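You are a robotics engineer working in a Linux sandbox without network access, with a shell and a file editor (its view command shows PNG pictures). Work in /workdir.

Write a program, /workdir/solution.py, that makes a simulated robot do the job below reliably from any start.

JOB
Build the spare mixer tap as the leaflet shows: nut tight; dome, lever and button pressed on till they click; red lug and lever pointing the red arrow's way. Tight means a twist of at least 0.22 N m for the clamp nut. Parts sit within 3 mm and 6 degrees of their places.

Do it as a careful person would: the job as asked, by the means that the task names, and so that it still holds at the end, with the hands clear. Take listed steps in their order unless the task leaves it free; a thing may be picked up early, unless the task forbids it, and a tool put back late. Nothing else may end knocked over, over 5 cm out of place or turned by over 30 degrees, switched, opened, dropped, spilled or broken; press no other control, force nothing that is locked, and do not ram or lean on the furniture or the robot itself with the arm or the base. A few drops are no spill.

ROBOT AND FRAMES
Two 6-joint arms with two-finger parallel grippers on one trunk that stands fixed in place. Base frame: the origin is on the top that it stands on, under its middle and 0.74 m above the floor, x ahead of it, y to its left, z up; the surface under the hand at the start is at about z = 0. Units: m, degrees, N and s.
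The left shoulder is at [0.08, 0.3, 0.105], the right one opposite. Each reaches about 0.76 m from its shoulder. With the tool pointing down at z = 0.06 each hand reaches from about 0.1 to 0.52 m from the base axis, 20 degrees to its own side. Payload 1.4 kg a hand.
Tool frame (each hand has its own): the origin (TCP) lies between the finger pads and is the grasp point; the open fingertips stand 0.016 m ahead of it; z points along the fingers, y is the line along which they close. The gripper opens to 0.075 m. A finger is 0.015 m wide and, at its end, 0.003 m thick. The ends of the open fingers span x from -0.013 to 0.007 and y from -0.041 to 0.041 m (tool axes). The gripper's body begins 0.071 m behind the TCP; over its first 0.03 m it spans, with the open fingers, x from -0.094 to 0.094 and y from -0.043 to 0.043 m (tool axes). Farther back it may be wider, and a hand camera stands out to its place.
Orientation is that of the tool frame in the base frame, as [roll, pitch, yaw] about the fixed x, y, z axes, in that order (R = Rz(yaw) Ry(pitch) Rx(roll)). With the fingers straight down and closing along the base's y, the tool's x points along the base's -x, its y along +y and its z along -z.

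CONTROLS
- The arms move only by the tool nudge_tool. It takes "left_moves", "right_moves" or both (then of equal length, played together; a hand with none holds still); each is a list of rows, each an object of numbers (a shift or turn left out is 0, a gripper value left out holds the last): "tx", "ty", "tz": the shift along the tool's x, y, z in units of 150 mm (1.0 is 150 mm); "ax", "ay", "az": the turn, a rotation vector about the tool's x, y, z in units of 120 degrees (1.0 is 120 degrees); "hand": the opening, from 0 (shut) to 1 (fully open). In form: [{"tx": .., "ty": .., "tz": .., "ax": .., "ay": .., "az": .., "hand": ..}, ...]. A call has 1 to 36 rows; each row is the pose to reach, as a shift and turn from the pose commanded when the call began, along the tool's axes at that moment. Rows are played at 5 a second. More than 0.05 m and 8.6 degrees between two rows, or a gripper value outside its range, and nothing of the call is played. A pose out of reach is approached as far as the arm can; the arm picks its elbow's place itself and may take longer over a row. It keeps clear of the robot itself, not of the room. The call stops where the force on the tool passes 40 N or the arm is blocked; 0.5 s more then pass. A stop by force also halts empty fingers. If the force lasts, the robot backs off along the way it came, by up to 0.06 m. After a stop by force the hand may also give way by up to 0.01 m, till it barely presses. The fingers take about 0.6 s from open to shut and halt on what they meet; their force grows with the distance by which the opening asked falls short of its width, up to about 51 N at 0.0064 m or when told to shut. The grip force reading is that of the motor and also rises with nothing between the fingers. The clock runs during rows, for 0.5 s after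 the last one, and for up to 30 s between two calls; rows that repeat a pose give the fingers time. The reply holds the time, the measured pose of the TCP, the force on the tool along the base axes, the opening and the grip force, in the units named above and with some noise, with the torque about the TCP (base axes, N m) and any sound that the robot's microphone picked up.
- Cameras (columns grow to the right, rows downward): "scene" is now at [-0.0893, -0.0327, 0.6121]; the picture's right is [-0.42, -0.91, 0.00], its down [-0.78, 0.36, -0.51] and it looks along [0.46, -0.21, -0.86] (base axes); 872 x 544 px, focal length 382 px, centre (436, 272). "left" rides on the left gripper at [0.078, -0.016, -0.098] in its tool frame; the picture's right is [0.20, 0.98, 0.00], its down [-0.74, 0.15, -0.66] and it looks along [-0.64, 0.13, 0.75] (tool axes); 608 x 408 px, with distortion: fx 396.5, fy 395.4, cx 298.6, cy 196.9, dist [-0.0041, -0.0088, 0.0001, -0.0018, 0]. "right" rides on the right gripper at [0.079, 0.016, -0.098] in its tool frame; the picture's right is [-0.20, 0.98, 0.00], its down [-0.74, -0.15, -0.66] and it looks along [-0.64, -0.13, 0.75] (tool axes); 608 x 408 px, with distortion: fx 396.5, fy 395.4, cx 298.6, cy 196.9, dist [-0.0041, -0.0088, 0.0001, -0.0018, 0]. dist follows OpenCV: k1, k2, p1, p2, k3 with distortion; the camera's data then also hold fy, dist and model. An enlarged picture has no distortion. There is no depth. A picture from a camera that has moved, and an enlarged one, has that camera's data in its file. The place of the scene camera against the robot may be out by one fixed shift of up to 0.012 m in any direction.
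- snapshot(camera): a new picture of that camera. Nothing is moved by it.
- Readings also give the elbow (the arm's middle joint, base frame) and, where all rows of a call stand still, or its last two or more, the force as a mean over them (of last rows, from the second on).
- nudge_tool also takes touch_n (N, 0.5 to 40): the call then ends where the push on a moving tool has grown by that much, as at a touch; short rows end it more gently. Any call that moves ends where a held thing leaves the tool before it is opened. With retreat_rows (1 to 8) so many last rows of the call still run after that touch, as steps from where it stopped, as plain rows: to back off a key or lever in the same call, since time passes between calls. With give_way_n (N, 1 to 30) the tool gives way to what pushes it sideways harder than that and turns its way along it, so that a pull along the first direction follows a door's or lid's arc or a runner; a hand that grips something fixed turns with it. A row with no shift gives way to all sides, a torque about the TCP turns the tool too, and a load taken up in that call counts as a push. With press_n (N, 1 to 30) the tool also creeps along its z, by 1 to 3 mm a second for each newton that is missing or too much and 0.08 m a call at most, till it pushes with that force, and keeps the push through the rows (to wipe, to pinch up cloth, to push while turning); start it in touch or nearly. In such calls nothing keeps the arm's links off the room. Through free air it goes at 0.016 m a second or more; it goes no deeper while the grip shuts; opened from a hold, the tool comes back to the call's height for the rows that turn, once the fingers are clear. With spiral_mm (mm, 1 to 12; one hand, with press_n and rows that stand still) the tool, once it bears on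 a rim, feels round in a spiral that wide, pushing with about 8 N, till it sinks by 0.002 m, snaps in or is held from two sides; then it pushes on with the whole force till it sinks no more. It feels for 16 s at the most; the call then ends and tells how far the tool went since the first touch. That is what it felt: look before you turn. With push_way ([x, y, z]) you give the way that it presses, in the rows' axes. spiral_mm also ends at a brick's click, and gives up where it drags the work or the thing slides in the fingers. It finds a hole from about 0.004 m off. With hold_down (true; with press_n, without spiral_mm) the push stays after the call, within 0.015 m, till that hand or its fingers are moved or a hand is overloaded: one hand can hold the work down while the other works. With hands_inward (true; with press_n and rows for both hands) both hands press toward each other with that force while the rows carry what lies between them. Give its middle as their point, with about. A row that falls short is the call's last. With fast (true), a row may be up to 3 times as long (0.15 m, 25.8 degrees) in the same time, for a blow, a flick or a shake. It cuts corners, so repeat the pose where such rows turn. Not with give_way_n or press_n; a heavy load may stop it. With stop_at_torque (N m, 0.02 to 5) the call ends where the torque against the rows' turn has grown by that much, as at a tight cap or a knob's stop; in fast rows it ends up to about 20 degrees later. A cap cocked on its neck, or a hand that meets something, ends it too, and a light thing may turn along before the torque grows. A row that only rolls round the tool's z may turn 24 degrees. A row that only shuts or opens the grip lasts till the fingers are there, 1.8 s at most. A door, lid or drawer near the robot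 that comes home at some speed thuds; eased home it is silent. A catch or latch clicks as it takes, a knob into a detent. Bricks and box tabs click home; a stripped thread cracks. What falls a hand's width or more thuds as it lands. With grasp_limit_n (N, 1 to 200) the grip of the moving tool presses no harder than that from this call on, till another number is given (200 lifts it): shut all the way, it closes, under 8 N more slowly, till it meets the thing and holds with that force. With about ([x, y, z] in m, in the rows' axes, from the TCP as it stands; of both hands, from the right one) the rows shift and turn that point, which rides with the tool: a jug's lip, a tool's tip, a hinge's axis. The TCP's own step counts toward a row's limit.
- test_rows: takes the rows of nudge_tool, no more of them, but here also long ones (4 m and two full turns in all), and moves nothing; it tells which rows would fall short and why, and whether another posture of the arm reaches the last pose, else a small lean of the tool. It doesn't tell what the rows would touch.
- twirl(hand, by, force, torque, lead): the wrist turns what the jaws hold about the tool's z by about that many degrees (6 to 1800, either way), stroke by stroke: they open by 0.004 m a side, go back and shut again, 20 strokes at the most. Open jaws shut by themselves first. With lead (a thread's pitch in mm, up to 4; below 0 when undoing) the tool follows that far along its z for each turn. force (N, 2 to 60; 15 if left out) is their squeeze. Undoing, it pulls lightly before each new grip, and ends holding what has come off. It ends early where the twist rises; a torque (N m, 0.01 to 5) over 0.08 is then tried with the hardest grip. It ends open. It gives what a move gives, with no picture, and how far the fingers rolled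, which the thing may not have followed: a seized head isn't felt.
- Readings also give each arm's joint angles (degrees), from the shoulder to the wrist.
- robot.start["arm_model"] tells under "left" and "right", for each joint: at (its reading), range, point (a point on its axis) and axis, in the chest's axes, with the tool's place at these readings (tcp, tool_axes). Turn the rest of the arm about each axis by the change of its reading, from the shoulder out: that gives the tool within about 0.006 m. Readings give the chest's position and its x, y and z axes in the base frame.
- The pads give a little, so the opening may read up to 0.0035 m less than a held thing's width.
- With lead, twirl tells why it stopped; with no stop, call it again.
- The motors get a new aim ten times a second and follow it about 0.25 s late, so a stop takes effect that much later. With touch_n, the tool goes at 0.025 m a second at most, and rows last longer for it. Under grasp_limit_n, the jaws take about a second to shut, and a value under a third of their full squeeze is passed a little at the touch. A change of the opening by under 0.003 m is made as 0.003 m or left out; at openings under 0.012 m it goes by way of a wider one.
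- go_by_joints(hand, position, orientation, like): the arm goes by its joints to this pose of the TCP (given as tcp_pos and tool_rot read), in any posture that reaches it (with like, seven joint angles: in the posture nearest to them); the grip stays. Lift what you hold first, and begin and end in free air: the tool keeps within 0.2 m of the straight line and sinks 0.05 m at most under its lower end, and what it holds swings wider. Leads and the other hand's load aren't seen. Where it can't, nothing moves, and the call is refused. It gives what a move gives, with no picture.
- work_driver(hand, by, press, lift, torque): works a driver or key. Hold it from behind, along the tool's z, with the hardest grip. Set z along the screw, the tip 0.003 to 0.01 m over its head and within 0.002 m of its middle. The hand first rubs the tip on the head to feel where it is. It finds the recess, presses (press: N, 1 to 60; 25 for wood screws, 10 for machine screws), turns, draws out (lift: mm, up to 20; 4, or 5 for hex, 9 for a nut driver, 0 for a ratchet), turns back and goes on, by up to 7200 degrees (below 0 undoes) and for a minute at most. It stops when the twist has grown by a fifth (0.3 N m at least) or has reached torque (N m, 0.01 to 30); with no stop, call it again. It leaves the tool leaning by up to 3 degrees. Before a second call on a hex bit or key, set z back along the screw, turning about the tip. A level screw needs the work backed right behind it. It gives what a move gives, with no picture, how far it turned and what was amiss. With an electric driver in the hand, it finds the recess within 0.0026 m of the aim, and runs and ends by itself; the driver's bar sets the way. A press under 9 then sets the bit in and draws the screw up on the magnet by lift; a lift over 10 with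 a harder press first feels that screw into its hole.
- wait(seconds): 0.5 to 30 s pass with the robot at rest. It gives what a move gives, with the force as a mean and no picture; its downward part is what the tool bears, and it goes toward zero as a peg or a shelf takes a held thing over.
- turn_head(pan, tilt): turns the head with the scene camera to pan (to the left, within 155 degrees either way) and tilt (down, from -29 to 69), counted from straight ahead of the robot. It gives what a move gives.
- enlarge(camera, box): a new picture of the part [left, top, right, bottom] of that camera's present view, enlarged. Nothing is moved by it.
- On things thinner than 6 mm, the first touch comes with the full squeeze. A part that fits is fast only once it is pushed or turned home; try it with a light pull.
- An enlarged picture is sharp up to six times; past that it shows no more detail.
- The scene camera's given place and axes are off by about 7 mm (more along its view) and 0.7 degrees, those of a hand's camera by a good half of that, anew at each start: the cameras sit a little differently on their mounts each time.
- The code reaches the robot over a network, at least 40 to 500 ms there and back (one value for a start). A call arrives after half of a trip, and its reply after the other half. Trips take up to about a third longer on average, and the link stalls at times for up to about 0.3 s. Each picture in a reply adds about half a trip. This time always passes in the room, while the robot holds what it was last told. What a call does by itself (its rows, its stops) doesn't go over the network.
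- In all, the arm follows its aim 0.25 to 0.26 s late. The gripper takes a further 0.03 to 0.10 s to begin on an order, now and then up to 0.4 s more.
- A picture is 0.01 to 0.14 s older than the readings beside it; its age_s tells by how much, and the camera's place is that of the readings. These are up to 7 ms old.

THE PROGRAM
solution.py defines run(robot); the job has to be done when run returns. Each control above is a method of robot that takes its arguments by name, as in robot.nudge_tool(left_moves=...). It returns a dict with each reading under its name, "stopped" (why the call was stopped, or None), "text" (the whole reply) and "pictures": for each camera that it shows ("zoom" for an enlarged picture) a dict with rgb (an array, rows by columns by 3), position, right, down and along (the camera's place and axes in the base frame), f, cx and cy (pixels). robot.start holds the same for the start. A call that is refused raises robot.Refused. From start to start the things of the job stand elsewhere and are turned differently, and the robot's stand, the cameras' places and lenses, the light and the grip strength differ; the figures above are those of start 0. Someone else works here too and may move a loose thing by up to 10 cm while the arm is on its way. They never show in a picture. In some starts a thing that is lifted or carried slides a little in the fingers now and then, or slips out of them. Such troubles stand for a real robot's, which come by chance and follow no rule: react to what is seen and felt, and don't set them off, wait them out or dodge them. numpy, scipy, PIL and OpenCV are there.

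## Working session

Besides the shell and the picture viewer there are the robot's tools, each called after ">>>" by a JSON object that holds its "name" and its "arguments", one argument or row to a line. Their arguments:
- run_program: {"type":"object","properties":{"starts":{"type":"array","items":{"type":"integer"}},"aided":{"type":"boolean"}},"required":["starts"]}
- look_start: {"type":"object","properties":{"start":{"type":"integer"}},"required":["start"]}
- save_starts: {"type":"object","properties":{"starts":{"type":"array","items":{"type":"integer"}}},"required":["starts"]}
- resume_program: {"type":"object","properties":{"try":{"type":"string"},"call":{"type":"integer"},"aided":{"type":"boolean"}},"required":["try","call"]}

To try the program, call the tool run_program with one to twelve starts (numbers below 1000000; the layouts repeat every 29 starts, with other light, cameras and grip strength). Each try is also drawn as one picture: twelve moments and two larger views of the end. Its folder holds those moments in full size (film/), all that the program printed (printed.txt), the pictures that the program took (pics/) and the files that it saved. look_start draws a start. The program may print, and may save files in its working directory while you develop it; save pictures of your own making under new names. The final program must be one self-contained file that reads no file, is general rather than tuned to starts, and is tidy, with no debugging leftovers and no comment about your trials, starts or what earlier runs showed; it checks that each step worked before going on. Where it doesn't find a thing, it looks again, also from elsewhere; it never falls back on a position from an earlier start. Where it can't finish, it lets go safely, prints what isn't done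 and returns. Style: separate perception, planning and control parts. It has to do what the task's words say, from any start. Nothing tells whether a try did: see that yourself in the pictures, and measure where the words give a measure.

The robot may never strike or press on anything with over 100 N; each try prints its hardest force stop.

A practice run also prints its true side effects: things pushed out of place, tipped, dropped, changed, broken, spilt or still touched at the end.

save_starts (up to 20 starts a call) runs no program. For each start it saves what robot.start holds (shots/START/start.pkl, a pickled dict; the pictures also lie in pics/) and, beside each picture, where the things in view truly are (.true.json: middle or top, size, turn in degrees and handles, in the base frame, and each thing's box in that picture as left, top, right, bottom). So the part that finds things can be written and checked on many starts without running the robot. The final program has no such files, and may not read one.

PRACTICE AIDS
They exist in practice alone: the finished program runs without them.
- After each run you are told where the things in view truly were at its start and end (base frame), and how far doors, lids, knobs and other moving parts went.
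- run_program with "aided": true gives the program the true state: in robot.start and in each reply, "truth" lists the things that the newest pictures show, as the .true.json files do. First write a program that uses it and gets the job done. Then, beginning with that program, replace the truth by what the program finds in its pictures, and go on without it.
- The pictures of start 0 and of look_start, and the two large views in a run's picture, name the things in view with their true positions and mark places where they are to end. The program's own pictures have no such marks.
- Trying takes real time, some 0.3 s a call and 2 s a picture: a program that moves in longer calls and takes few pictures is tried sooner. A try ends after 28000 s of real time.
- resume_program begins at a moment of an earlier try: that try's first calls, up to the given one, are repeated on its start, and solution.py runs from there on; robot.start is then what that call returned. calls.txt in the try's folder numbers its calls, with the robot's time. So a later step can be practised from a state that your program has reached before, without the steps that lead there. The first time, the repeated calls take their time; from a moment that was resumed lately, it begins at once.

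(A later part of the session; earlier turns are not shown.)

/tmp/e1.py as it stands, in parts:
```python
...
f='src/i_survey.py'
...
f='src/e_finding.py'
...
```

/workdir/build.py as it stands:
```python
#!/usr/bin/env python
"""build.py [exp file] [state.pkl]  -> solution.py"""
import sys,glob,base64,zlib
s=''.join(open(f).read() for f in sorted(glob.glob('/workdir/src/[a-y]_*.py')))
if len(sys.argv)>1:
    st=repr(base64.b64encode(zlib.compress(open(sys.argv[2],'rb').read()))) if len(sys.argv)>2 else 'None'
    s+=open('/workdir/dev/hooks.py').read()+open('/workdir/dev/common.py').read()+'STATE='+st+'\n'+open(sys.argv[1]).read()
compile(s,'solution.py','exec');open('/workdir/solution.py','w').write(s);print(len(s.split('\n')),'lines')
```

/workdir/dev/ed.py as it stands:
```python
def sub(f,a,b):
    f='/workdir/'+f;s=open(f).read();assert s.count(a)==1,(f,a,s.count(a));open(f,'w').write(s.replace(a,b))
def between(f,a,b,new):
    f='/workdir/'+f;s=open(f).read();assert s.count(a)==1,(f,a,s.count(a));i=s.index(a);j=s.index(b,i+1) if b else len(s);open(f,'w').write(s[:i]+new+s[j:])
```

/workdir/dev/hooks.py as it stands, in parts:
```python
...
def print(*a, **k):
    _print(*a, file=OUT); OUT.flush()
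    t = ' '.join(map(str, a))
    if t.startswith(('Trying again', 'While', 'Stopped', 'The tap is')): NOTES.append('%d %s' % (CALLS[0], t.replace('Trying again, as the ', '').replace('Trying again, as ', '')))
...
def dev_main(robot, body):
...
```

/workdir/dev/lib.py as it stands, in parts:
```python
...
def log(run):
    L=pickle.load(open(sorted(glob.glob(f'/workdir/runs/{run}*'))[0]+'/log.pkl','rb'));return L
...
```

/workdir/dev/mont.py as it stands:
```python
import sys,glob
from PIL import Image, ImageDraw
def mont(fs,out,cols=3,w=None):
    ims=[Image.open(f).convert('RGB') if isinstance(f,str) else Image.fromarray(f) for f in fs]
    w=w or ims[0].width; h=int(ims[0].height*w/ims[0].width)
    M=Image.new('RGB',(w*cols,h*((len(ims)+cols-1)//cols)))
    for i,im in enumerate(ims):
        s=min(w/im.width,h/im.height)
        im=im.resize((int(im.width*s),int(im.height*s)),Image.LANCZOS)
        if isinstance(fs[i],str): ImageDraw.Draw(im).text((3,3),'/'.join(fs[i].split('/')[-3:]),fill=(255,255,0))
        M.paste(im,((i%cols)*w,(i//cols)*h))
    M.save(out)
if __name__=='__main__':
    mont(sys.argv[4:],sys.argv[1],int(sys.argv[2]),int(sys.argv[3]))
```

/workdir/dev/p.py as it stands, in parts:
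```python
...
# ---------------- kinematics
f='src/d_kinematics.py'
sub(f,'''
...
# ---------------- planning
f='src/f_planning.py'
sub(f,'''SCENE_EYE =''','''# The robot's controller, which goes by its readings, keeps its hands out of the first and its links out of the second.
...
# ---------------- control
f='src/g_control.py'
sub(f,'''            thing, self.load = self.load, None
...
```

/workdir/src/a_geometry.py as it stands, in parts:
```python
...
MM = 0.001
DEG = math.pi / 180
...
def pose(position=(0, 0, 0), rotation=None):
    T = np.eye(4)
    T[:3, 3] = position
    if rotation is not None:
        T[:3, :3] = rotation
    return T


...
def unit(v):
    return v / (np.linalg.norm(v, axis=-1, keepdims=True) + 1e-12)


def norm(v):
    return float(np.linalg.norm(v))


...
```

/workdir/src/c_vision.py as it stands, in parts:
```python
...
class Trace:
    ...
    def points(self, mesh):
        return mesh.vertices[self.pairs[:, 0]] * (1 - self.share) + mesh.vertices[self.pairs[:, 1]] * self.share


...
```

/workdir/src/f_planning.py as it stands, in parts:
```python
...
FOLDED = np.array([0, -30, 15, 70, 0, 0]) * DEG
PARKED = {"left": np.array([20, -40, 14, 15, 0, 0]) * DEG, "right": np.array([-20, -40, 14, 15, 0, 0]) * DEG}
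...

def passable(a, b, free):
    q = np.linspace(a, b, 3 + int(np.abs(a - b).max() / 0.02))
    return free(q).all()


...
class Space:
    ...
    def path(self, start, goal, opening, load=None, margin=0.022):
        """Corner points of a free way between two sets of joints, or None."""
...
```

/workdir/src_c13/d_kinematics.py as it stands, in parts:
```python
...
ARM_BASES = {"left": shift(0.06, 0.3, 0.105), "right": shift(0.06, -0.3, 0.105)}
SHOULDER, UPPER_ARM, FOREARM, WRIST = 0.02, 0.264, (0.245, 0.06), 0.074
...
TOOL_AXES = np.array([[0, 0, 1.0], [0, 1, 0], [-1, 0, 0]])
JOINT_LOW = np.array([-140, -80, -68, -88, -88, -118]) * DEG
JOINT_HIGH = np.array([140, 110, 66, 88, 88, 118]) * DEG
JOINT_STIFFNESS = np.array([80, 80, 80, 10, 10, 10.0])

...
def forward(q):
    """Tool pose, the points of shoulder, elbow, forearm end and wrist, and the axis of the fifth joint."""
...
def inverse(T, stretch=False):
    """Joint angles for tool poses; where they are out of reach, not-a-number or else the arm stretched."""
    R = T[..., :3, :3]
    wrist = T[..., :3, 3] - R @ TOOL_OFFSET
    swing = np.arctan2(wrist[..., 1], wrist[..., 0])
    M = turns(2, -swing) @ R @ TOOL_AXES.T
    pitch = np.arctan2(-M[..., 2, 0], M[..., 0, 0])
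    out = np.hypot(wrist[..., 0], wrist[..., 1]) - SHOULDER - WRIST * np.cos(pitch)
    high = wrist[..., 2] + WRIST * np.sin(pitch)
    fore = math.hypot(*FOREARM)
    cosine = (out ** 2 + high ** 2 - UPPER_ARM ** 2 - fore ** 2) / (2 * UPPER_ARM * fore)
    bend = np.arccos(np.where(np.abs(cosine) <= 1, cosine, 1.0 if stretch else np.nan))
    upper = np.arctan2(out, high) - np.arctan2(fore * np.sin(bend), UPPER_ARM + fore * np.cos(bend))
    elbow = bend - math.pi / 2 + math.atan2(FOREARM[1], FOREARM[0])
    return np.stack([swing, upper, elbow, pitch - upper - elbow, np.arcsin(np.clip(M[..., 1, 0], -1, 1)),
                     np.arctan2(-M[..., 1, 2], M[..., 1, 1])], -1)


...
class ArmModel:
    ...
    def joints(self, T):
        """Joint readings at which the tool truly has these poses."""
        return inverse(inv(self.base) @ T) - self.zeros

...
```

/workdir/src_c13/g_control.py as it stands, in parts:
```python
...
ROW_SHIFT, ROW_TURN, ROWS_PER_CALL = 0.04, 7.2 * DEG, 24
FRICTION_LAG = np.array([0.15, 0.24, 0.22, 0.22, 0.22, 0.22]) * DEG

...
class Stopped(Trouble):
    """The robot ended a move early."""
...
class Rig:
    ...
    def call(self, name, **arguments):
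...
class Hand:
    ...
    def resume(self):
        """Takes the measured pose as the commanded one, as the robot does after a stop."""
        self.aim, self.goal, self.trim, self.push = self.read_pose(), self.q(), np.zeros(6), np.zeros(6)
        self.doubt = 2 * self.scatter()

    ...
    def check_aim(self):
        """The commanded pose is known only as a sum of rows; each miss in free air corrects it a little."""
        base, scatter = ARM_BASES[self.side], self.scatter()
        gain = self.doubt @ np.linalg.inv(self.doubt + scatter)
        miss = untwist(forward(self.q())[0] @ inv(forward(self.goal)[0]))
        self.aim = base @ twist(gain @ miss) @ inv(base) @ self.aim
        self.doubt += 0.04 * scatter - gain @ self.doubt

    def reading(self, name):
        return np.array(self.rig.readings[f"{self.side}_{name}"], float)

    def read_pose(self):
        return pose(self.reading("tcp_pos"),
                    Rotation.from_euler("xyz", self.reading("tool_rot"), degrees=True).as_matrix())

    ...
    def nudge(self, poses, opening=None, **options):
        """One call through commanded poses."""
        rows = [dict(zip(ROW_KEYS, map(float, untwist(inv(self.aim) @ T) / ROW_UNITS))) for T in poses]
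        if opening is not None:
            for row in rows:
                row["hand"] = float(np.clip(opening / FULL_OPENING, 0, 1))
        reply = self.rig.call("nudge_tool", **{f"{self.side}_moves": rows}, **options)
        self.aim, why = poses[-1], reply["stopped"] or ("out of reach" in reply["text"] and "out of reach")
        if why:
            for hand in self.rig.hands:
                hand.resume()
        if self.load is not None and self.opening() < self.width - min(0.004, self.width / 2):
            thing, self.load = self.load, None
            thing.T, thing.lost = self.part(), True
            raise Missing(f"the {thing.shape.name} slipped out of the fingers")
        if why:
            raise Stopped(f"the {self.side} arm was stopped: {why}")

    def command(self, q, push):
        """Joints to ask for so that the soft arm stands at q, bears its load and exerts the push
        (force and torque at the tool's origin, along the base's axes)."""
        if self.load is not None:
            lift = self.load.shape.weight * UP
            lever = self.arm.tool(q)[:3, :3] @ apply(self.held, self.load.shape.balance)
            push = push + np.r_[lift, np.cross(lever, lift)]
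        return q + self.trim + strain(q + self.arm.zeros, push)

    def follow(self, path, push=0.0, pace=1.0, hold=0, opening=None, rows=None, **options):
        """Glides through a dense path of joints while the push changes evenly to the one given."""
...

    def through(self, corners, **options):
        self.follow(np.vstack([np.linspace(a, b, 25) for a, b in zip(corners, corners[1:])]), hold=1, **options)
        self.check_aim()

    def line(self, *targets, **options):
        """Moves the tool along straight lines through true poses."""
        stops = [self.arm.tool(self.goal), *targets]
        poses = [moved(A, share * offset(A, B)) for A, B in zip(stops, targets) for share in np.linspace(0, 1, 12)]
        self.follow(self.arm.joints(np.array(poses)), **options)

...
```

```bash
cd /workdir; python - <<'E'
import sys; sys.path.insert(0,'dev')
from ed import *
sub('src/g_control.py','''        self.aim, why = poses[-1], reply["stopped"] or ("out of reach" in reply["text"] and "out of reach")
        if why:
''','''        self.aim, why = poses[-1], reply["stopped"] or ("out of reach" in reply["text"] and "out of reach")
        if self.reading("joint angles")[3] < STRAIGHT_ELBOW:
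            why = "its elbow went through the stretch"
            self.bend_elbow()
        if why:
''')
sub('src/g_control.py','''    def command(self, q, push):''','''    def bend_elbow(self):
        """Brings an elbow that is bent the wrong way back, with the tool all but staying where it is."""
        q = self.q()
        q += max(0.0, JOINT_LOW[2] + 6 * DEG - q[2]) * np.array([0, -0.5, 1, -0.5, 0, 0])
        T, (swing, upper, elbow, pitch, fifth, roll) = ARM_BASES[self.side] @ forward(q)[0], (q / DEG).tolist()
        sign = -1 if self.side == "left" else 1
        self.rig.call("go_by_joints", hand=self.side, position=T[:3, 3].tolist(),
                      orientation=Rotation.from_matrix(T[:3, :3]).as_euler("xyz", degrees=True).tolist(),
                      like=[sign * swing, upper, 0.0, elbow + 90, pitch, 90 - sign * fifth, sign * roll])

    def command(self, q, push):''')
sub('src/g_control.py','''FRICTION_LAG = np''','''STRAIGHT_ELBOW = math.degrees(math.atan2(FOREARM[1], FOREARM[0]))
FRICTION_LAG = np''')
E
cat > dev/exp13.py <<'E'
def body(job):
    h=job.hands['right'];print(h.reading('joint angles'),h.reading('tcp_pos'));_print(h.reading('joint angles'),h.reading('tcp_pos'))
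    h.bend_elbow();_print(h.reading('joint angles'),h.reading('tcp_pos'),job.worker.rig.readings['text'][-300:])
    h.resume();h.load=None;h.through([h.goal,PARKED['right']]);_print(h.reading('joint angles'),h.q()/DEG)
def run(robot): dev_main(robot,body)
E
ls runs/029_start90/state_* | head -12; python build.py dev/exp13.py $(ls runs/029_start90/state_3*clamp_nut.pkl | head -1)
```

```text
runs/029_start90/state_054_gasket.pkl
runs/029_start90/state_078_deck_plate.pkl
runs/029_start90/state_103_bearing_ring.pkl
runs/029_start90/state_130_f_bearing_ring.pkl
runs/029_start90/state_156_spout.pkl
runs/029_start90/state_196_bearing_ring.pkl
runs/029_start90/state_235_f_bearing_ring.pkl
runs/029_start90/state_257_cartridge.pkl
runs/029_start90/state_282_f_cartridge.pkl
runs/029_start90/state_333_clamp_nut.pkl
runs/029_start90/state_355_f_clamp_nut.pkl
runs/029_start90/state_369_f_clamp_nut.pkl
3288 lines
```

>>> {"name": "resume_program", "arguments": {
  "try": "runs/029_start90",
  "call": 347
}}

```text
start 90: the program ran to its end; ended at 592 s after 3 calls; force stops 0; side effects: none; picture: runs/030_start90/film.png
truly, at the start (base frame, m): mixer tap body middle [0.315, 0.135, 0.064], turned -83.0 degrees; deck gasket middle [0.323, 0.392, 0.016], turned -6.0 degrees; deck plate middle [0.332, 0.483, 0.02], turned -6.0 degrees; bearing ring middle [0.269, -0.191, 0.004], turned -169.0 degrees; swivel spout middle [0.496, -0.245, 0.031], turned -166.0 degrees; bearing ring middle [0.571, -0.08, 0.004], turned 162.0 degrees; tap cartridge middle [0.211, -0.096, 0.026], turned 134.0 degrees; clamp nut middle [0.256, -0.274, 0.009], turned -160.0 degrees; dome cover middle [0.351, -0.135, 0.013], turned 85.0 degrees; steel lever middle [0.155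, -0.211, 0.017], turned 75.0 degrees; lever button middle [0.157, -0.123, 0.005], turned -145.0 degrees; spout stand middle [0.453, -0.195, 0.029], turned -90.0 degrees; plate rest middle [0.328, 0.438, 0.007], turned -96.0 degrees; leaflet middle [0.575, 0.193, 0.133], turned -90.0 degrees
truly, at the end (base frame, m): mixer tap body middle [0.315, 0.135, 0.064], turned -83.0 degrees; deck gasket middle [0.314, 0.136, 0.043], turned -83.0 degrees; deck plate middle [0.314, 0.136, 0.051], turned -82.0 degrees; bearing ring middle [0.315, 0.135, 0.06], turned 158.0 degrees; swivel spout middle [0.228, 0.132, 0.125], turned -88.0 degrees; bearing ring middle [0.314, 0.135, 0.11], turned -104.0 degrees; tap cartridge middle [0.313, 0.135, 0.131], turned -82.0 degrees; clamp nut middle [0.387, -0.104, 0.009], turned -161.0 degrees; dome cover middle [0.35, -0.136, 0.013], turned 85.0 degrees; steel lever middle [0.155, -0.211, 0.017], turned 75.0 degrees; lever button middle [0.157, -0.123, 0.005], turned -145.0 degrees; plate rest middle [0.328, 0.438, 0.007], turned -96.0 degrees
[-18.4  12.7   0.    0.9  88.8  90.7   0.1] [ 0.35 -0.4   0.52]
[-18.5  12.3   0.    1.   88.8  91.    0.1] [ 0.34 -0.4   0.52]  [0.01, -0.03, -0.01]
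right_opening: 0.075
right_gripper_force: 0.0
right_joint angles: [-18.5, 12.3, 0.0, 1.0, 88.8, 91.0, 0.1]
right_elbow: [0.132, -0.324, 0.3631]
chest position: [0.0001, 0.0001, 0.1051]
chest axes: [[1.0, 0.0, 0.0], [0.0, 1.0, 0.0], [0.0, 0.0, 1.0]]
head pan, tilt: [-10.0, 56.9]
done 6 EXC  {self.side} arm was stopped: {why}")
<run_path>.Stopped: the right arm was stopped: its elbow went through the stretch
```

```bash
cd /workdir/dev; cat > t1.py <<'E'
from lib import *
L=log('030_start90')
for e in L:
    r=e['r'];print(e['n'],e['name'],e['args'] if e['name']!='nudge_tool' else len(e['args']['right_moves']),r['time_s'],r['right_joint angles'],r['right_tcp_pos'],r['right_tool_rot'],r['stopped'],[l for l in r['text'].split('\n') if not l.startswith(('left_', 'right_', 'chest', 'head', 'time'))])
E
python t1.py
```

```text
334 go_by_joints {'hand': 'right', 'position': [0.3460580282211256, -0.3972527213298812, 0.5195170957040985], 'orientation': [-179.69999999999996, 77.59999999999998, 161.2], 'like': [-18.41850955541846, -0.5795064969876812, 0.0, 27.999999999999993, 74.98020182330828, 90.67259070807074, 0.08192454269127167]} 588.6 [-18.5, 12.3, 0.0, 1.0, 88.8, 91.0, 0.1] [0.3436, -0.3976, 0.5218] [-179.6, 77.9, 160.9] None []
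335 nudge_tool 6 590.5 [-18.9, 12.3, 0.0, 0.9, 88.8, 90.1, 0.1] [0.3436, -0.3971, 0.5219] [179.5, 77.9, 160.5] None ["right joints allow a turn about the tool's z of: [110.0, -110.0]"]
336 go_by_joints {'hand': 'right', 'position': [0.34334896590210023, -0.397014344988546, 0.5210410967453641], 'orientation': [179.5, 77.89999999999999, 160.50000000000003], 'like': [-18.840086235438527, -0.9327054590469958, 0.0, 27.999999999999993, 75.03227722509173, 90.14525344705578, 0.13832769547809576]} 592.2 [-18.9, 12.2, 0.0, 0.9, 88.8, 90.1, 0.1] [0.3428, -0.3969, 0.5223] [179.7, 78.0, 160.7] None []
```

```bash
cd /workdir; python - <<'E'
import sys; sys.path.insert(0,'dev')
from ed import *
sub('src/g_control.py','''        if self.reading("joint angles")[3] < STRAIGHT_ELBOW:
            why = "its elbow went through the stretch"
            self.bend_elbow()
''','')
between('src/g_control.py','    def bend_elbow','    def command','')
between('src/g_control.py','    def through','    def line','''    def overstretched(self):
        return self.reading("joint angles")[3] < STRAIGHT_ELBOW

    def leave_stretch(self, path, **options):
        """An arm that is all but straight may bend its elbow the wrong way; then it is led on by its joints."""
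        if not self.overstretched():
            self.follow(path, **options)
        if self.overstretched():
            T, sign = ARM_BASES[self.side] @ forward(path[-1])[0], -1 if self.side == "left" else 1
            swing, upper, elbow, pitch, fifth, roll = (path[-1] / DEG).tolist()
            self.rig.call("go_by_joints", hand=self.side, position=T[:3, 3].tolist(),
                          orientation=Rotation.from_matrix(T[:3, :3]).as_euler("xyz", degrees=True).tolist(),
                          like=[sign * swing, upper, 0.0, elbow + 90, pitch, 90 - sign * fifth, sign * roll])
            self.resume()

    def through(self, corners, **options):
        """Moves the joints in straight lines from corner to corner, in free air."""
        path = np.vstack([np.linspace(a, b, 25) for a, b in zip(corners, corners[1:])])
        bent = np.argmax(path[:, 2] > -48 * DEG)
        if bent and path[0, 2] < -58 * DEG:
            self.leave_stretch(path[:bent + 1], **options)
            path = path[bent:]
        self.follow(path, hold=1, **options)
        self.check_aim()

''')
sub('src/d_kinematics.py','[-140, -80, -68,','[-140, -80, -66,')
E
cat > dev/exp13.py <<'E'
def body(job):
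    h=job.hands['right'];_print(h.reading('joint angles'),h.reading('tcp_pos'))
    h.resume();h.load=None;h.through([h.goal,PARKED['right']]);_print(h.reading('joint angles'),h.q()/DEG)
    h.through([h.goal,FOLDED]);_print(h.reading('joint angles'),h.q()/DEG)
def run(robot): dev_main(robot,body)
E
python build.py dev/exp13.py $(ls runs/029_start90/state_3*clamp_nut.pkl | head -1)
```

```text
3296 lines
```

>>> {"name": "resume_program", "arguments": {
  "try": "runs/029_start90",
  "call": 347
}}

```text
start 90: the program ran to its end; ended at 595 s after 3 calls; force stops 0; side effects: none; picture: runs/031_start90/film.png
truly, at the start (base frame, m): mixer tap body middle [0.315, 0.135, 0.064], turned -83.0 degrees; deck gasket middle [0.323, 0.392, 0.016], turned -6.0 degrees; deck plate middle [0.332, 0.483, 0.02], turned -6.0 degrees; bearing ring middle [0.269, -0.191, 0.004], turned -169.0 degrees; swivel spout middle [0.496, -0.245, 0.031], turned -166.0 degrees; bearing ring middle [0.571, -0.08, 0.004], turned 162.0 degrees; tap cartridge middle [0.211, -0.096, 0.026], turned 134.0 degrees; clamp nut middle [0.256, -0.274, 0.009], turned -160.0 degrees; dome cover middle [0.351, -0.135, 0.013], turned 85.0 degrees; steel lever middle [0.155, -0.211, 0.017], turned 75.0 degrees; lever button middle [0.157, -0.123, 0.005], turned -145.0 degrees; spout stand middle [0.453, -0.195, 0.029], turned -90.0 degrees; plate rest middle [0.328, 0.438, 0.007], turned -96.0 degrees; leaflet middle [0.575, 0.193, 0.133], turned -90.0 degrees
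truly, at the end (base frame, m): mixer tap body middle [0.315, 0.135, 0.064], turned -83.0 degrees; deck gasket middle [0.314, 0.136, 0.043], turned -83.0 degrees; deck plate middle [0.314, 0.136, 0.051], turned -82.0 degrees; bearing ring middle [0.315, 0.135, 0.06], turned 158.0 degrees; swivel spout middle [0.228, 0.132, 0.125], turned -88.0 degrees; bearing ring middle [0.314, 0.135, 0.11], turned -104.0 degrees; tap cartridge middle [0.313, 0.135, 0.131], turned -82.0 degrees; clamp nut middle [0.387, -0.104, 0.009], turned -161.0 degrees; dome cover middle [0.35, -0.136, 0.013], turned 85.0 degrees; steel lever middle [0.155, -0.211, 0.017], turned 75.0 degrees; lever button middle [0.157, -0.123, 0.005], turned -145.0 degrees; plate rest middle [0.328, 0.438, 0.007], turned -96.0 degrees
[-18.4  12.7   0.    0.9  88.8  90.7   0.1] [ 0.35 -0.4   0.52]
[-18.9  12.1   0.    0.9  88.9  90.8   0.1] [-18.8   -0.52 -63.39  75.71  -0.89   0.1 ]
done 6 EXC  right arm was stopped: stopped in row 18 (right hand): the arm was blocked; the commanded pose is now the measured one
```

```bash
cd /workdir/dev; sed -i 's/030_start90/031_start90/' t1.py; python t1.py
```

```text
334 go_by_joints {'hand': 'right', 'position': [0.3472171552523096, -0.3990652865412505, 0.5266747795740546], 'orientation': [-179.95848388465404, 82.47477440031423, 160.75679645406504], 'like': [-18.74798673137295, -8.428223793520745, 0.0, 43.10556230014433, 62.84821196004689, 90.53246764388933, 0.06485692963059007]} 588.4 [-18.8, 12.1, 0.0, 0.9, 88.9, 90.8, 0.1] [0.341, -0.3983, 0.5232] [-179.6, 78.2, 160.7] None []
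335 nudge_tool 6 590.3 [-18.9, 12.1, 0.0, 0.9, 88.9, 90.8, 0.1] [0.341, -0.3983, 0.5232] [-179.6, 78.2, 160.7] None ["right joints allow a turn about the tool's z of: [110.0, -110.0]"]
336 nudge_tool 18 595.1 [-5.2, 20.7, 0.0, 2.9, 87.8, 94.5, -6.3] [0.4201, -0.3504, 0.4729] [-160.1, 67.4, -168.6] stopped in row 18 (right hand): the arm was blocked; the commanded pose is now the measured one ["right joints allow a turn about the tool's z of: [10.0, 0.0]", 'stops so far: 1', 'stopped in row 18 (right hand): the arm was blocked; the commanded pose is now the measured one']
```

```bash
cd /workdir; cat > dev/exp13.py <<'E'
def body(job):
    h=job.hands['right'];_print(h.reading('joint angles'),h.reading('tcp_pos'))
    def go(q,like=True):
        T=ARM_BASES['right']@forward(q)[0];swing, upper, elbow, pitch, fifth, roll = (q / DEG).tolist()
        try:
            r=job.worker.rig.call("go_by_joints", hand='right', position=T[:3, 3].tolist(),orientation=Rotation.from_matrix(T[:3, :3]).as_euler("xyz", degrees=True).tolist(),**(dict(like=[swing, upper, 0.0, elbow + 90, pitch, 90 - fifth, roll]) if like else {}))
            _print(q/DEG,r['time_s'],h.reading('joint angles'),r['stopped'],[l for l in r['text'].split('\n') if not l.startswith(('left_', 'right_', 'chest', 'head', 'time'))])
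        except Trouble as t:_print(t)
    go(np.array([-18.,-15,-35,52,0,0])*DEG)
    go(np.array([-18.,-25,-15,40,0,0])*DEG)
    go(PARKED['right'])
    go(FOLDED)
def run(robot): dev_main(robot,body)
E
python build.py dev/exp13.py $(ls runs/029_start90/state_3*clamp_nut.pkl | head -1)
```

```text
3304 lines
```

>>> {"name": "resume_program", "arguments": {
  "try": "runs/029_start90",
  "call": 347
}}

```text
start 90: the program ran to its end; ended at 592 s after 4 calls; force stops 0; side effects: none; picture: runs/032_start90/film.png
truly, at the start (base frame, m): mixer tap body middle [0.315, 0.135, 0.064], turned -83.0 degrees; deck gasket middle [0.323, 0.392, 0.016], turned -6.0 degrees; deck plate middle [0.332, 0.483, 0.02], turned -6.0 degrees; bearing ring middle [0.269, -0.191, 0.004], turned -169.0 degrees; swivel spout middle [0.496, -0.245, 0.031], turned -166.0 degrees; bearing ring middle [0.571, -0.08, 0.004], turned 162.0 degrees; tap cartridge middle [0.211, -0.096, 0.026], turned 134.0 degrees; clamp nut middle [0.256, -0.274, 0.009], turned -160.0 degrees; dome cover middle [0.351, -0.135, 0.013], turned 85.0 degrees; steel lever middle [0.155, -0.211, 0.017], turned 75.0 degrees; lever button middle [0.157, -0.123, 0.005], turned -145.0 degrees; spout stand middle [0.453, -0.195, 0.029], turned -90.0 degrees; plate rest middle [0.328, 0.438, 0.007], turned -96.0 degrees; leaflet middle [0.575, 0.193, 0.133], turned -90.0 degrees
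truly, at the end (base frame, m): mixer tap body middle [0.315, 0.135, 0.064], turned -83.0 degrees; deck gasket middle [0.314, 0.136, 0.043], turned -83.0 degrees; deck plate middle [0.314, 0.136, 0.051], turned -82.0 degrees; bearing ring middle [0.315, 0.135, 0.06], turned 158.0 degrees; swivel spout middle [0.228, 0.132, 0.125], turned -88.0 degrees; bearing ring middle [0.314, 0.135, 0.11], turned -104.0 degrees; tap cartridge middle [0.313, 0.135, 0.131], turned -82.0 degrees; clamp nut middle [0.387, -0.104, 0.009], turned -161.0 degrees; dome cover middle [0.35, -0.136, 0.013], turned 85.0 degrees; steel lever middle [0.155, -0.211, 0.017], turned 75.0 degrees; lever button middle [0.157, -0.123, 0.005], turned -145.0 degrees; spout stand middle [0.453, -0.195, 0.029], turned -90.0 degrees; plate rest middle [0.328, 0.438, 0.007], turned -96.0 degrees
[-18.4  12.7   0.    0.9  88.8  90.7   0.1] [ 0.35 -0.4   0.52]
[-18. -15. -35.  52.   0.   0.] 588.2 [-18.5  11.7   0.    0.8  88.9  90.4   0.1] None []
solution.py:3219: UserWarning: Gimbal lock detected. Setting third angle to zero since it is not possible to uniquely determine all angles.
  try: body(job)
[-18. -25. -15.  40.   0.   0.] 589.4 [-18.5  11.7   0.    0.8  88.9  90.4   0.1] None []
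[-20. -40.  14.  15.   0.   0.] 590.6 [-18.5  11.7   0.    0.8  88.9  90.4   0.1] None []
[  0. -30.  15.  70.   0.   0.] 591.8 [-3.4 35.   0.   4.1 87.3 88.9 -1.1] None []
done 6
```

```bash
cd /workdir; cat > dev/exp13.py <<'E'
def body(job):
    h=job.hands['right'];_print(h.reading('joint angles'),h.reading('tcp_pos'));h.load=None;h.resume()
    q=h.q();T0=h.read_pose();P=forward(q)[1];way=unit(P[2]-P[0]);slack=UPPER_ARM+math.hypot(*FOREARM)-norm(P[2]-P[0])
    def go(ds):
        try:h.nudge([pose(way*(slack+d*MM))@T0 for d in ds]);t=''
        except Trouble as e:t=e
        _print(ds,h.reading('joint angles')[[1,3,4]],t)
    for d in (0,2,5,10,20):
        go([d,d]);go([-6,-6])
        if not h.overstretched():break
    # try to flip it again
    for k,ds in enumerate(([1,1,-6,-6],[2,-6,-6],[4,4,-6,-6],[8,-6,-6],[0,0,-6,-6],[15,15,-6,-6],[3,-20,-6],[1,-20,-6])):
        go(ds)
def run(robot): dev_main(robot,body)
E
python build.py dev/exp13.py $(ls runs/029_start90/state_3*clamp_nut.pkl | head -1)
```

```text
3305 lines
```

>>> {"name": "resume_program", "arguments": {
  "try": "runs/029_start90",
  "call": 347
}}

```text
start 90: the program ran to its end; ended at 609 s after 18 calls; force stops 0; side effects: none; picture: runs/033_start90/film.png
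truly, at the start (base frame, m): mixer tap body middle [0.315, 0.135, 0.064], turned -83.0 degrees; deck gasket middle [0.323, 0.392, 0.016], turned -6.0 degrees; deck plate middle [0.332, 0.483, 0.02], turned -6.0 degrees; bearing ring middle [0.269, -0.191, 0.004], turned -169.0 degrees; swivel spout middle [0.496, -0.245, 0.031], turned -166.0 degrees; bearing ring middle [0.571, -0.08, 0.004], turned 162.0 degrees; tap cartridge middle [0.211, -0.096, 0.026], turned 134.0 degrees; clamp nut middle [0.256, -0.274, 0.009], turned -160.0 degrees; dome cover middle [0.351, -0.135, 0.013], turned 85.0 degrees; steel lever middle [0.155, -0.211, 0.017], turned 75.0 degrees; lever button middle [0.157, -0.123, 0.005], turned -145.0 degrees; spout stand middle [0.453, -0.195, 0.029], turned -90.0 degrees; plate rest middle [0.328, 0.438, 0.007], turned -96.0 degrees; leaflet middle [0.575, 0.193, 0.133], turned -90.0 degrees
truly, at the end (base frame, m): mixer tap body middle [0.315, 0.135, 0.064], turned -83.0 degrees; deck gasket middle [0.314, 0.136, 0.043], turned -83.0 degrees; deck plate middle [0.314, 0.136, 0.051], turned -82.0 degrees; bearing ring middle [0.315, 0.135, 0.06], turned 158.0 degrees; swivel spout middle [0.228, 0.132, 0.125], turned -88.0 degrees; bearing ring middle [0.314, 0.135, 0.11], turned -104.0 degrees; tap cartridge middle [0.313, 0.135, 0.131], turned -82.0 degrees; clamp nut middle [0.387, -0.104, 0.009], turned -161.0 degrees; dome cover middle [0.35, -0.136, 0.013], turned 85.0 degrees; steel lever middle [0.155, -0.211, 0.017], turned 75.0 degrees; lever button middle [0.157, -0.123, 0.005], turned -145.0 degrees; plate rest middle [0.328, 0.438, 0.007], turned -96.0 degrees
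[-18.4  12.7   0.    0.9  88.8  90.7   0.1] [ 0.35 -0.4   0.52]
[0, 0] [12.6  0.9 88.8] 
[-6, -6] [12.6  1.  88.8] 
[2, 2] [12.6  1.  88.8] 
[-6, -6] [12.6  1.  88.8] 
[5, 5] [12.6  1.  88.8] 
[-6, -6] [12.6  1.  88.8] 
[10, 10] [12.6  1.  88.8] 
[-6, -6] [12.6  1.  88.8] 
[20, 20] [11.6  0.8 88.9] 
[-6, -6] [11.6  0.8 88.9] 
[1, 1, -6, -6] [11.6  0.8 88.9] 
[2, -6, -6] [11.6  0.8 88.9] 
[4, 4, -6, -6] [11.6  0.9 88.9] 
[8, -6, -6] [11.6  0.9 88.9] 
[0, 0, -6, -6] [11.6  0.9 88.9] 
[15, 15, -6, -6] [11.6  0.9 88.9] 
[3, -20, -6] [11.6  0.9 88.9] 
[1, -20, -6] [11.6  0.9 88.9] the right arm was stopped: stopped in row 3 (right hand): the arm was blocked; the commanded pose is now the measured one
done 6
```

```bash
cd /workdir; cat > dev/exp13.py <<'E'
def body(job):
    h=job.hands['right'];_print(h.reading('joint angles'),h.reading('tcp_pos'));h.load=None;h.resume()
    S={}
    def base():
        q=h.q();P=forward(q)[1];S.update(T0=h.read_pose(),way=unit(P[2]-P[0]),slack=UPPER_ARM+math.hypot(*FOREARM)-norm(P[2]-P[0]))
    def go(ds):
        try:h.nudge([pose(S['way']*(S['slack']+d*MM))@S['T0'] for d in ds]);t=''
        except Trouble as e:t=str(e)[-60:]
        _print(ds,h.reading('joint angles')[[1,3,4]],t)
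    base();go([-40,-40,-40]);base()
    for d in (0,2,5,10,20):
        go([d,d]);go([-6,-6])
        if not h.overstretched():break
    for k,ds in enumerate(([1,1,-6,-6],[2,-6,-6],[4,4,-6,-6],[8,-6,-6],[0,0,-6,-6],[15,15,-6,-6],[3,-20,-6],[1,-20,-6])):
        go(ds)
def run(robot): dev_main(robot,body)
E
python build.py dev/exp13.py $(ls runs/029_start90/state_3*clamp_nut.pkl | head -1)
```

```text
3307 lines
```

>>> {"name": "resume_program", "arguments": {
  "try": "runs/029_start90",
  "call": 347
}}

```text
start 90: the program ran to its end; ended at 609 s after 19 calls; force stops 0; side effects: none; picture: runs/034_start90/film.png
truly, at the start (base frame, m): mixer tap body middle [0.315, 0.135, 0.064], turned -83.0 degrees; deck gasket middle [0.323, 0.392, 0.016], turned -6.0 degrees; deck plate middle [0.332, 0.483, 0.02], turned -6.0 degrees; bearing ring middle [0.269, -0.191, 0.004], turned -169.0 degrees; swivel spout middle [0.496, -0.245, 0.031], turned -166.0 degrees; bearing ring middle [0.571, -0.08, 0.004], turned 162.0 degrees; tap cartridge middle [0.211, -0.096, 0.026], turned 134.0 degrees; clamp nut middle [0.256, -0.274, 0.009], turned -160.0 degrees; dome cover middle [0.351, -0.135, 0.013], turned 85.0 degrees; steel lever middle [0.155, -0.211, 0.017], turned 75.0 degrees; lever button middle [0.157, -0.123, 0.005], turned -145.0 degrees; spout stand middle [0.453, -0.195, 0.029], turned -90.0 degrees; plate rest middle [0.328, 0.438, 0.007], turned -96.0 degrees; leaflet middle [0.575, 0.193, 0.133], turned -90.0 degrees
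truly, at the end (base frame, m): mixer tap body middle [0.315, 0.135, 0.064], turned -83.0 degrees; deck gasket middle [0.314, 0.136, 0.043], turned -83.0 degrees; deck plate middle [0.314, 0.136, 0.051], turned -82.0 degrees; bearing ring middle [0.315, 0.135, 0.06], turned 158.0 degrees; swivel spout middle [0.228, 0.132, 0.125], turned -88.0 degrees; bearing ring middle [0.314, 0.135, 0.11], turned -104.0 degrees; tap cartridge middle [0.313, 0.135, 0.131], turned -82.0 degrees; clamp nut middle [0.387, -0.104, 0.009], turned -161.0 degrees; dome cover middle [0.35, -0.136, 0.013], turned 85.0 degrees; steel lever middle [0.155, -0.211, 0.017], turned 75.0 degrees; lever button middle [0.157, -0.123, 0.005], turned -145.0 degrees; plate rest middle [0.328, 0.438, 0.007], turned -96.0 degrees
[-18.4  12.7   0.    0.9  88.8  90.7   0.1] [ 0.35 -0.4   0.52]
[-40, -40, -40] [12.6  1.  88.8]  arm was blocked; the commanded pose is now the measured one
[0, 0] [ 9.2  8.2 85.3] 
[-6, -6] [12.4  1.2 88.7] 
[2, 2] [ 9.2  8.2 85.2] 
[-6, -6] [11.5  3.1 87.5] the right arm was stopped: out of reach
[5, 5] [ 9.4  8.1 85.3] the right arm was stopped: out of reach
[-6, -6] [12.3  1.2 88.7] 
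[10, 10] [ 7.8 10.7 83.9] the right arm was stopped: out of reach
[-6, -6] [12.4  1.  88.6] 
[20, 20] [ 7.5 11.6 83.4] the right arm was stopped: out of reach
[-6, -6] [12.2  1.1 88.6] 
[1, 1, -6, -6] [12.2  1.1 88.6] 
[2, -6, -6] [ 8.1  9.8 84.2] the right arm was stopped: out of reach
[4, 4, -6, -6] [ 7.6 11.2 83.5] the right arm was stopped: out of reach
[8, -6, -6] [ 7.7 11.2 83.5] the right arm was stopped: out of reach
[0, 0, -6, -6] [12.3  1.2 88.6] 
[15, 15, -6, -6] [ 8.5  9.2 84.3] the right arm was stopped: out of reach
[3, -20, -6] [12.6  1.  88.7] 
[1, -20, -6] [12.7  1.2 88.7] 
done 6
```

```bash
cd /workdir; cat > dev/exp13.py <<'E'
def body(job):
    h=job.hands['right'];_print(h.reading('joint angles'),h.reading('tcp_pos'));h.load=None;h.resume()
    def show(tag,f,*a,**k):
        try:f(*a,**k);t=''
        except Trouble as e:t=str(e)[-60:]
        _print(tag,h.reading('joint angles')[[1,3,4]],t)
    P=forward(h.q())[1];show('stop',h.nudge,[pose(-.04*unit(P[2]-P[0]))@h.read_pose()]*3)
    E=np.array([0,-.5,1,-.5,0,0])
    def poses(a,b,n):return ARM_BASES['right']@forward(np.linspace(a,b,n+1)[1:])[0]
    def elbow(q,deg):return q+(deg*DEG-q[2])*E
    for sw,n,st in((12,3,-73),(12,3,-76),(20,4,-76)):
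        q=h.q();s=elbow(q,st);up=s-np.array([0,sw,0,0,0,0])*DEG
        show('up',h.nudge,poses(q,up,n+1));show('down',h.nudge,poses(up,s,n));show('in',h.nudge,poses(s,elbow(q,-58),3))
        if not h.overstretched():
            _print('flip again')
            show('out',h.nudge,poses(h.q(),s,3));show('up',h.nudge,poses(s,up,3));show('in',h.nudge,poses(up,elbow(up,-64),2));show('down',h.nudge,poses(elbow(up,-64),elbow(q,-64),4))
def run(robot): dev_main(robot,body)
E
python build.py dev/exp13.py $(ls runs/029_start90/state_3*clamp_nut.pkl | head -1)
```

```text
3308 lines
```

>>> {"name": "resume_program", "arguments": {
  "try": "runs/029_start90",
  "call": 347
}}

```text
start 90: the program ran to its end; ended at 608 s after 18 calls; force stops 0; side effects: none; picture: runs/035_start90/film.png
truly, at the start (base frame, m): mixer tap body middle [0.315, 0.135, 0.064], turned -83.0 degrees; deck gasket middle [0.323, 0.392, 0.016], turned -6.0 degrees; deck plate middle [0.332, 0.483, 0.02], turned -6.0 degrees; bearing ring middle [0.269, -0.191, 0.004], turned -169.0 degrees; swivel spout middle [0.496, -0.245, 0.031], turned -166.0 degrees; bearing ring middle [0.571, -0.08, 0.004], turned 162.0 degrees; tap cartridge middle [0.211, -0.096, 0.026], turned 134.0 degrees; clamp nut middle [0.256, -0.274, 0.009], turned -160.0 degrees; dome cover middle [0.351, -0.135, 0.013], turned 85.0 degrees; steel lever middle [0.155, -0.211, 0.017], turned 75.0 degrees; lever button middle [0.157, -0.123, 0.005], turned -145.0 degrees; spout stand middle [0.453, -0.195, 0.029], turned -90.0 degrees; plate rest middle [0.328, 0.438, 0.007], turned -96.0 degrees; leaflet middle [0.575, 0.193, 0.133], turned -90.0 degrees
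truly, at the end (base frame, m): mixer tap body middle [0.315, 0.135, 0.064], turned -83.0 degrees; deck gasket middle [0.314, 0.136, 0.043], turned -83.0 degrees; deck plate middle [0.314, 0.136, 0.051], turned -82.0 degrees; bearing ring middle [0.315, 0.135, 0.06], turned 158.0 degrees; swivel spout middle [0.228, 0.132, 0.125], turned -88.0 degrees; bearing ring middle [0.314, 0.135, 0.11], turned -104.0 degrees; tap cartridge middle [0.313, 0.135, 0.131], turned -82.0 degrees; clamp nut middle [0.387, -0.104, 0.009], turned -161.0 degrees; dome cover middle [0.35, -0.136, 0.013], turned 85.0 degrees; steel lever middle [0.155, -0.211, 0.017], turned 75.0 degrees; lever button middle [0.157, -0.123, 0.005], turned -145.0 degrees; plate rest middle [0.328, 0.438, 0.007], turned -96.0 degrees
[-18.4  12.7   0.    0.9  88.8  90.7   0.1] [ 0.35 -0.4   0.52]
stop [12.6  1.  88.8]  arm was blocked; the commanded pose is now the measured one
up [12.6  1.  88.8] the right arm was stopped: out of reach
down [12.6  1.  88.8] s refused: row 1 steps farther than a row can; nothing moved
in [11.3  3.9 87.2] the right arm was stopped: out of reach
up [-3.5  9.5 84.6] 
down [ 6.5 13.6 82.6] 
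in [-2.1 31.  73.8] 
flip again
out [ 4.7 17.5 80. ] 
up [-5.8 15.3 80.9] 
in [-10.2  24.3  77. ] 
down [ 1.6 23.8 77. ] 
up [-13.9  14.5  81.6] 
down [ 4.1 19.  79.5] 
in [-2.  31.2 73.5] 
flip again
out [ 4.1 18.7 79.3] 
up [ 4.1 18.7 79.3] s refused: row 1 steps farther than a row can; nothing moved
in [ 4.1 18.7 79.3] s refused: row 1 steps farther than a row can; nothing moved
down [ 4.1 18.7 79.3] s refused: row 1 steps farther than a row can; nothing moved
done 6
```

```bash
cd /workdir; python - <<'E'
import sys; sys.path.insert(0,'dev')
from ed import *
between('src/g_control.py','    def overstretched','    def line','''    def overstretched(self):
        return (self.reading("joint angles")[3] - 90) * DEG < STRAIGHT_ELBOW

    def unlock_elbow(self):
        """An elbow that is bent the wrong way comes back through the stretch as the straight arm swings down."""
        bend, swing = np.array([0, -0.5, 1, -0.5, 0, 0]), np.array([0, -1, 0, 0, 0, 0])
        straight = self.q() + (STRAIGHT_ELBOW - self.q()[2]) * bend
        self.follow(joined(straight + np.array([0 * swing, 18 * swing, 3 * swing, 3 * swing + 20 * bend]) * DEG), pace=0.8)

    def through(self, corners, pace=1.0, opening=None):
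        """Moves the joints in straight lines from corner to corner, in free air; gently out of a stretch, where
        the elbow might bend the wrong way."""
        path = joined(corners)
        bent = np.argmax(path[:, 2] > -50 * DEG)
        if bent and path[0, 2] < -58 * DEG and not self.overstretched():
            self.follow(path[:bent + 1], pace=0.4, opening=opening)
            path = path[bent:]
        if self.overstretched():
            self.unlock_elbow()
            raise Stopped(f"the {self.side} elbow was bent the wrong way")
        self.follow(path, pace=pace, hold=1, opening=opening)
        self.check_aim()

''')
sub('src/g_control.py','''STRAIGHT_ELBOW = math.degrees(math.atan2(FOREARM[1], FOREARM[0]))
''','')
sub('src/d_kinematics.py','''JOINT_STIFFNESS = np''','''STRAIGHT_ELBOW = math.atan2(FOREARM[1], FOREARM[0]) - math.pi / 2
JOINT_STIFFNESS = np''')
sub('src/d_kinematics.py',"    elbow = bend - math.pi / 2 + math.atan2(FOREARM[1], FOREARM[0])\n","    elbow = STRAIGHT_ELBOW + bend\n")
sub('src/f_planning.py','''def passable(''','''def joined(corners):
    """A dense path of joints through these corner points."""
    return np.vstack([np.linspace(a, b, 25) for a, b in zip(corners, corners[1:])])


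def passable(''')
E
grep -n "through(" src/*.py dev/exp12.py| cut -c1-150
cat > dev/exp13.py <<'E'
def body(job):
    h=job.hands['right'];_print(h.reading('joint angles'),h.reading('tcp_pos'));h.load=None;h.resume()
    def show(tag,f,*a,**k):
        try:f(*a,**k);t=''
        except Trouble as e:t=str(e)[-60:]
        _print(tag,h.reading('joint angles')[[1,3,4]],t)
    P=forward(h.q())[1];show('stop',h.nudge,[pose(-.04*unit(P[2]-P[0]))@h.read_pose()]*3)
    for k in range(4):show('park',h.through,[h.goal,PARKED['right']])
def run(robot): dev_main(robot,body)
E
python build.py dev/exp13.py $(ls runs/029_start90/state_3*clamp_nut.pkl | head -1)
```

```text
src/g_control.py:205:    def through(self, corners, pace=1.0, opening=None):
src/h_skills.py:34:        hand.through(corners, pace=0.8 if load else 1.0, opening=opening)
src/h_skills.py:44:            hand.through([hand.goal, FOLDED, PARKED[hand.side]])
dev/exp12.py:23:            try: hand.through(corners,pace=0.8)
3303 lines
```

>>> {"name": "resume_program", "arguments": {
  "try": "runs/029_start90",
  "call": 347
}}

```text
start 90: the program ran to its end; ended at 598 s after 5 calls; force stops 0; side effects: none; picture: runs/036_start90/film.png
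truly, at the start (base frame, m): mixer tap body middle [0.315, 0.135, 0.064], turned -83.0 degrees; deck gasket middle [0.323, 0.392, 0.016], turned -6.0 degrees; deck plate middle [0.332, 0.483, 0.02], turned -6.0 degrees; bearing ring middle [0.269, -0.191, 0.004], turned -169.0 degrees; swivel spout middle [0.496, -0.245, 0.031], turned -166.0 degrees; bearing ring middle [0.571, -0.08, 0.004], turned 162.0 degrees; tap cartridge middle [0.211, -0.096, 0.026], turned 134.0 degrees; clamp nut middle [0.256, -0.274, 0.009], turned -160.0 degrees; dome cover middle [0.351, -0.135, 0.013], turned 85.0 degrees; steel lever middle [0.155, -0.211, 0.017], turned 75.0 degrees; lever button middle [0.157, -0.123, 0.005], turned -145.0 degrees; spout stand middle [0.453, -0.195, 0.029], turned -90.0 degrees; plate rest middle [0.328, 0.438, 0.007], turned -96.0 degrees; leaflet middle [0.575, 0.193, 0.133], turned -90.0 degrees
truly, at the end (base frame, m): mixer tap body middle [0.315, 0.135, 0.064], turned -83.0 degrees; deck gasket middle [0.314, 0.136, 0.043], turned -83.0 degrees; deck plate middle [0.314, 0.136, 0.051], turned -82.0 degrees; bearing ring middle [0.315, 0.135, 0.06], turned 158.0 degrees; swivel spout middle [0.228, 0.132, 0.125], turned -88.0 degrees; bearing ring middle [0.314, 0.135, 0.11], turned -104.0 degrees; tap cartridge middle [0.313, 0.135, 0.131], turned -82.0 degrees; clamp nut middle [0.387, -0.104, 0.009], turned -161.0 degrees; dome cover middle [0.35, -0.136, 0.013], turned 85.0 degrees; steel lever middle [0.155, -0.211, 0.017], turned 75.0 degrees; lever button middle [0.157, -0.123, 0.005], turned -145.0 degrees; plate rest middle [0.328, 0.438, 0.007], turned -96.0 degrees
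[-18.4  12.7   0.    0.9  88.8  90.7   0.1] [ 0.35 -0.4   0.52]
stop [12.6  1.  88.8]  arm was blocked; the commanded pose is now the measured one
park [ 9.3  1.3 88.6] the right elbow was bent the wrong way
park [-9.3 33.1 72.4] the right elbow was bent the wrong way
park [-40.3 103.9  15.5] 
park [-40.2 104.   14.8] 
done 6
```

```bash
cd /workdir; cat dev/exp8.py; python build.py dev/exp8.py
```

```text
def run(robot): dev_main(robot,whole)
3295 lines
```

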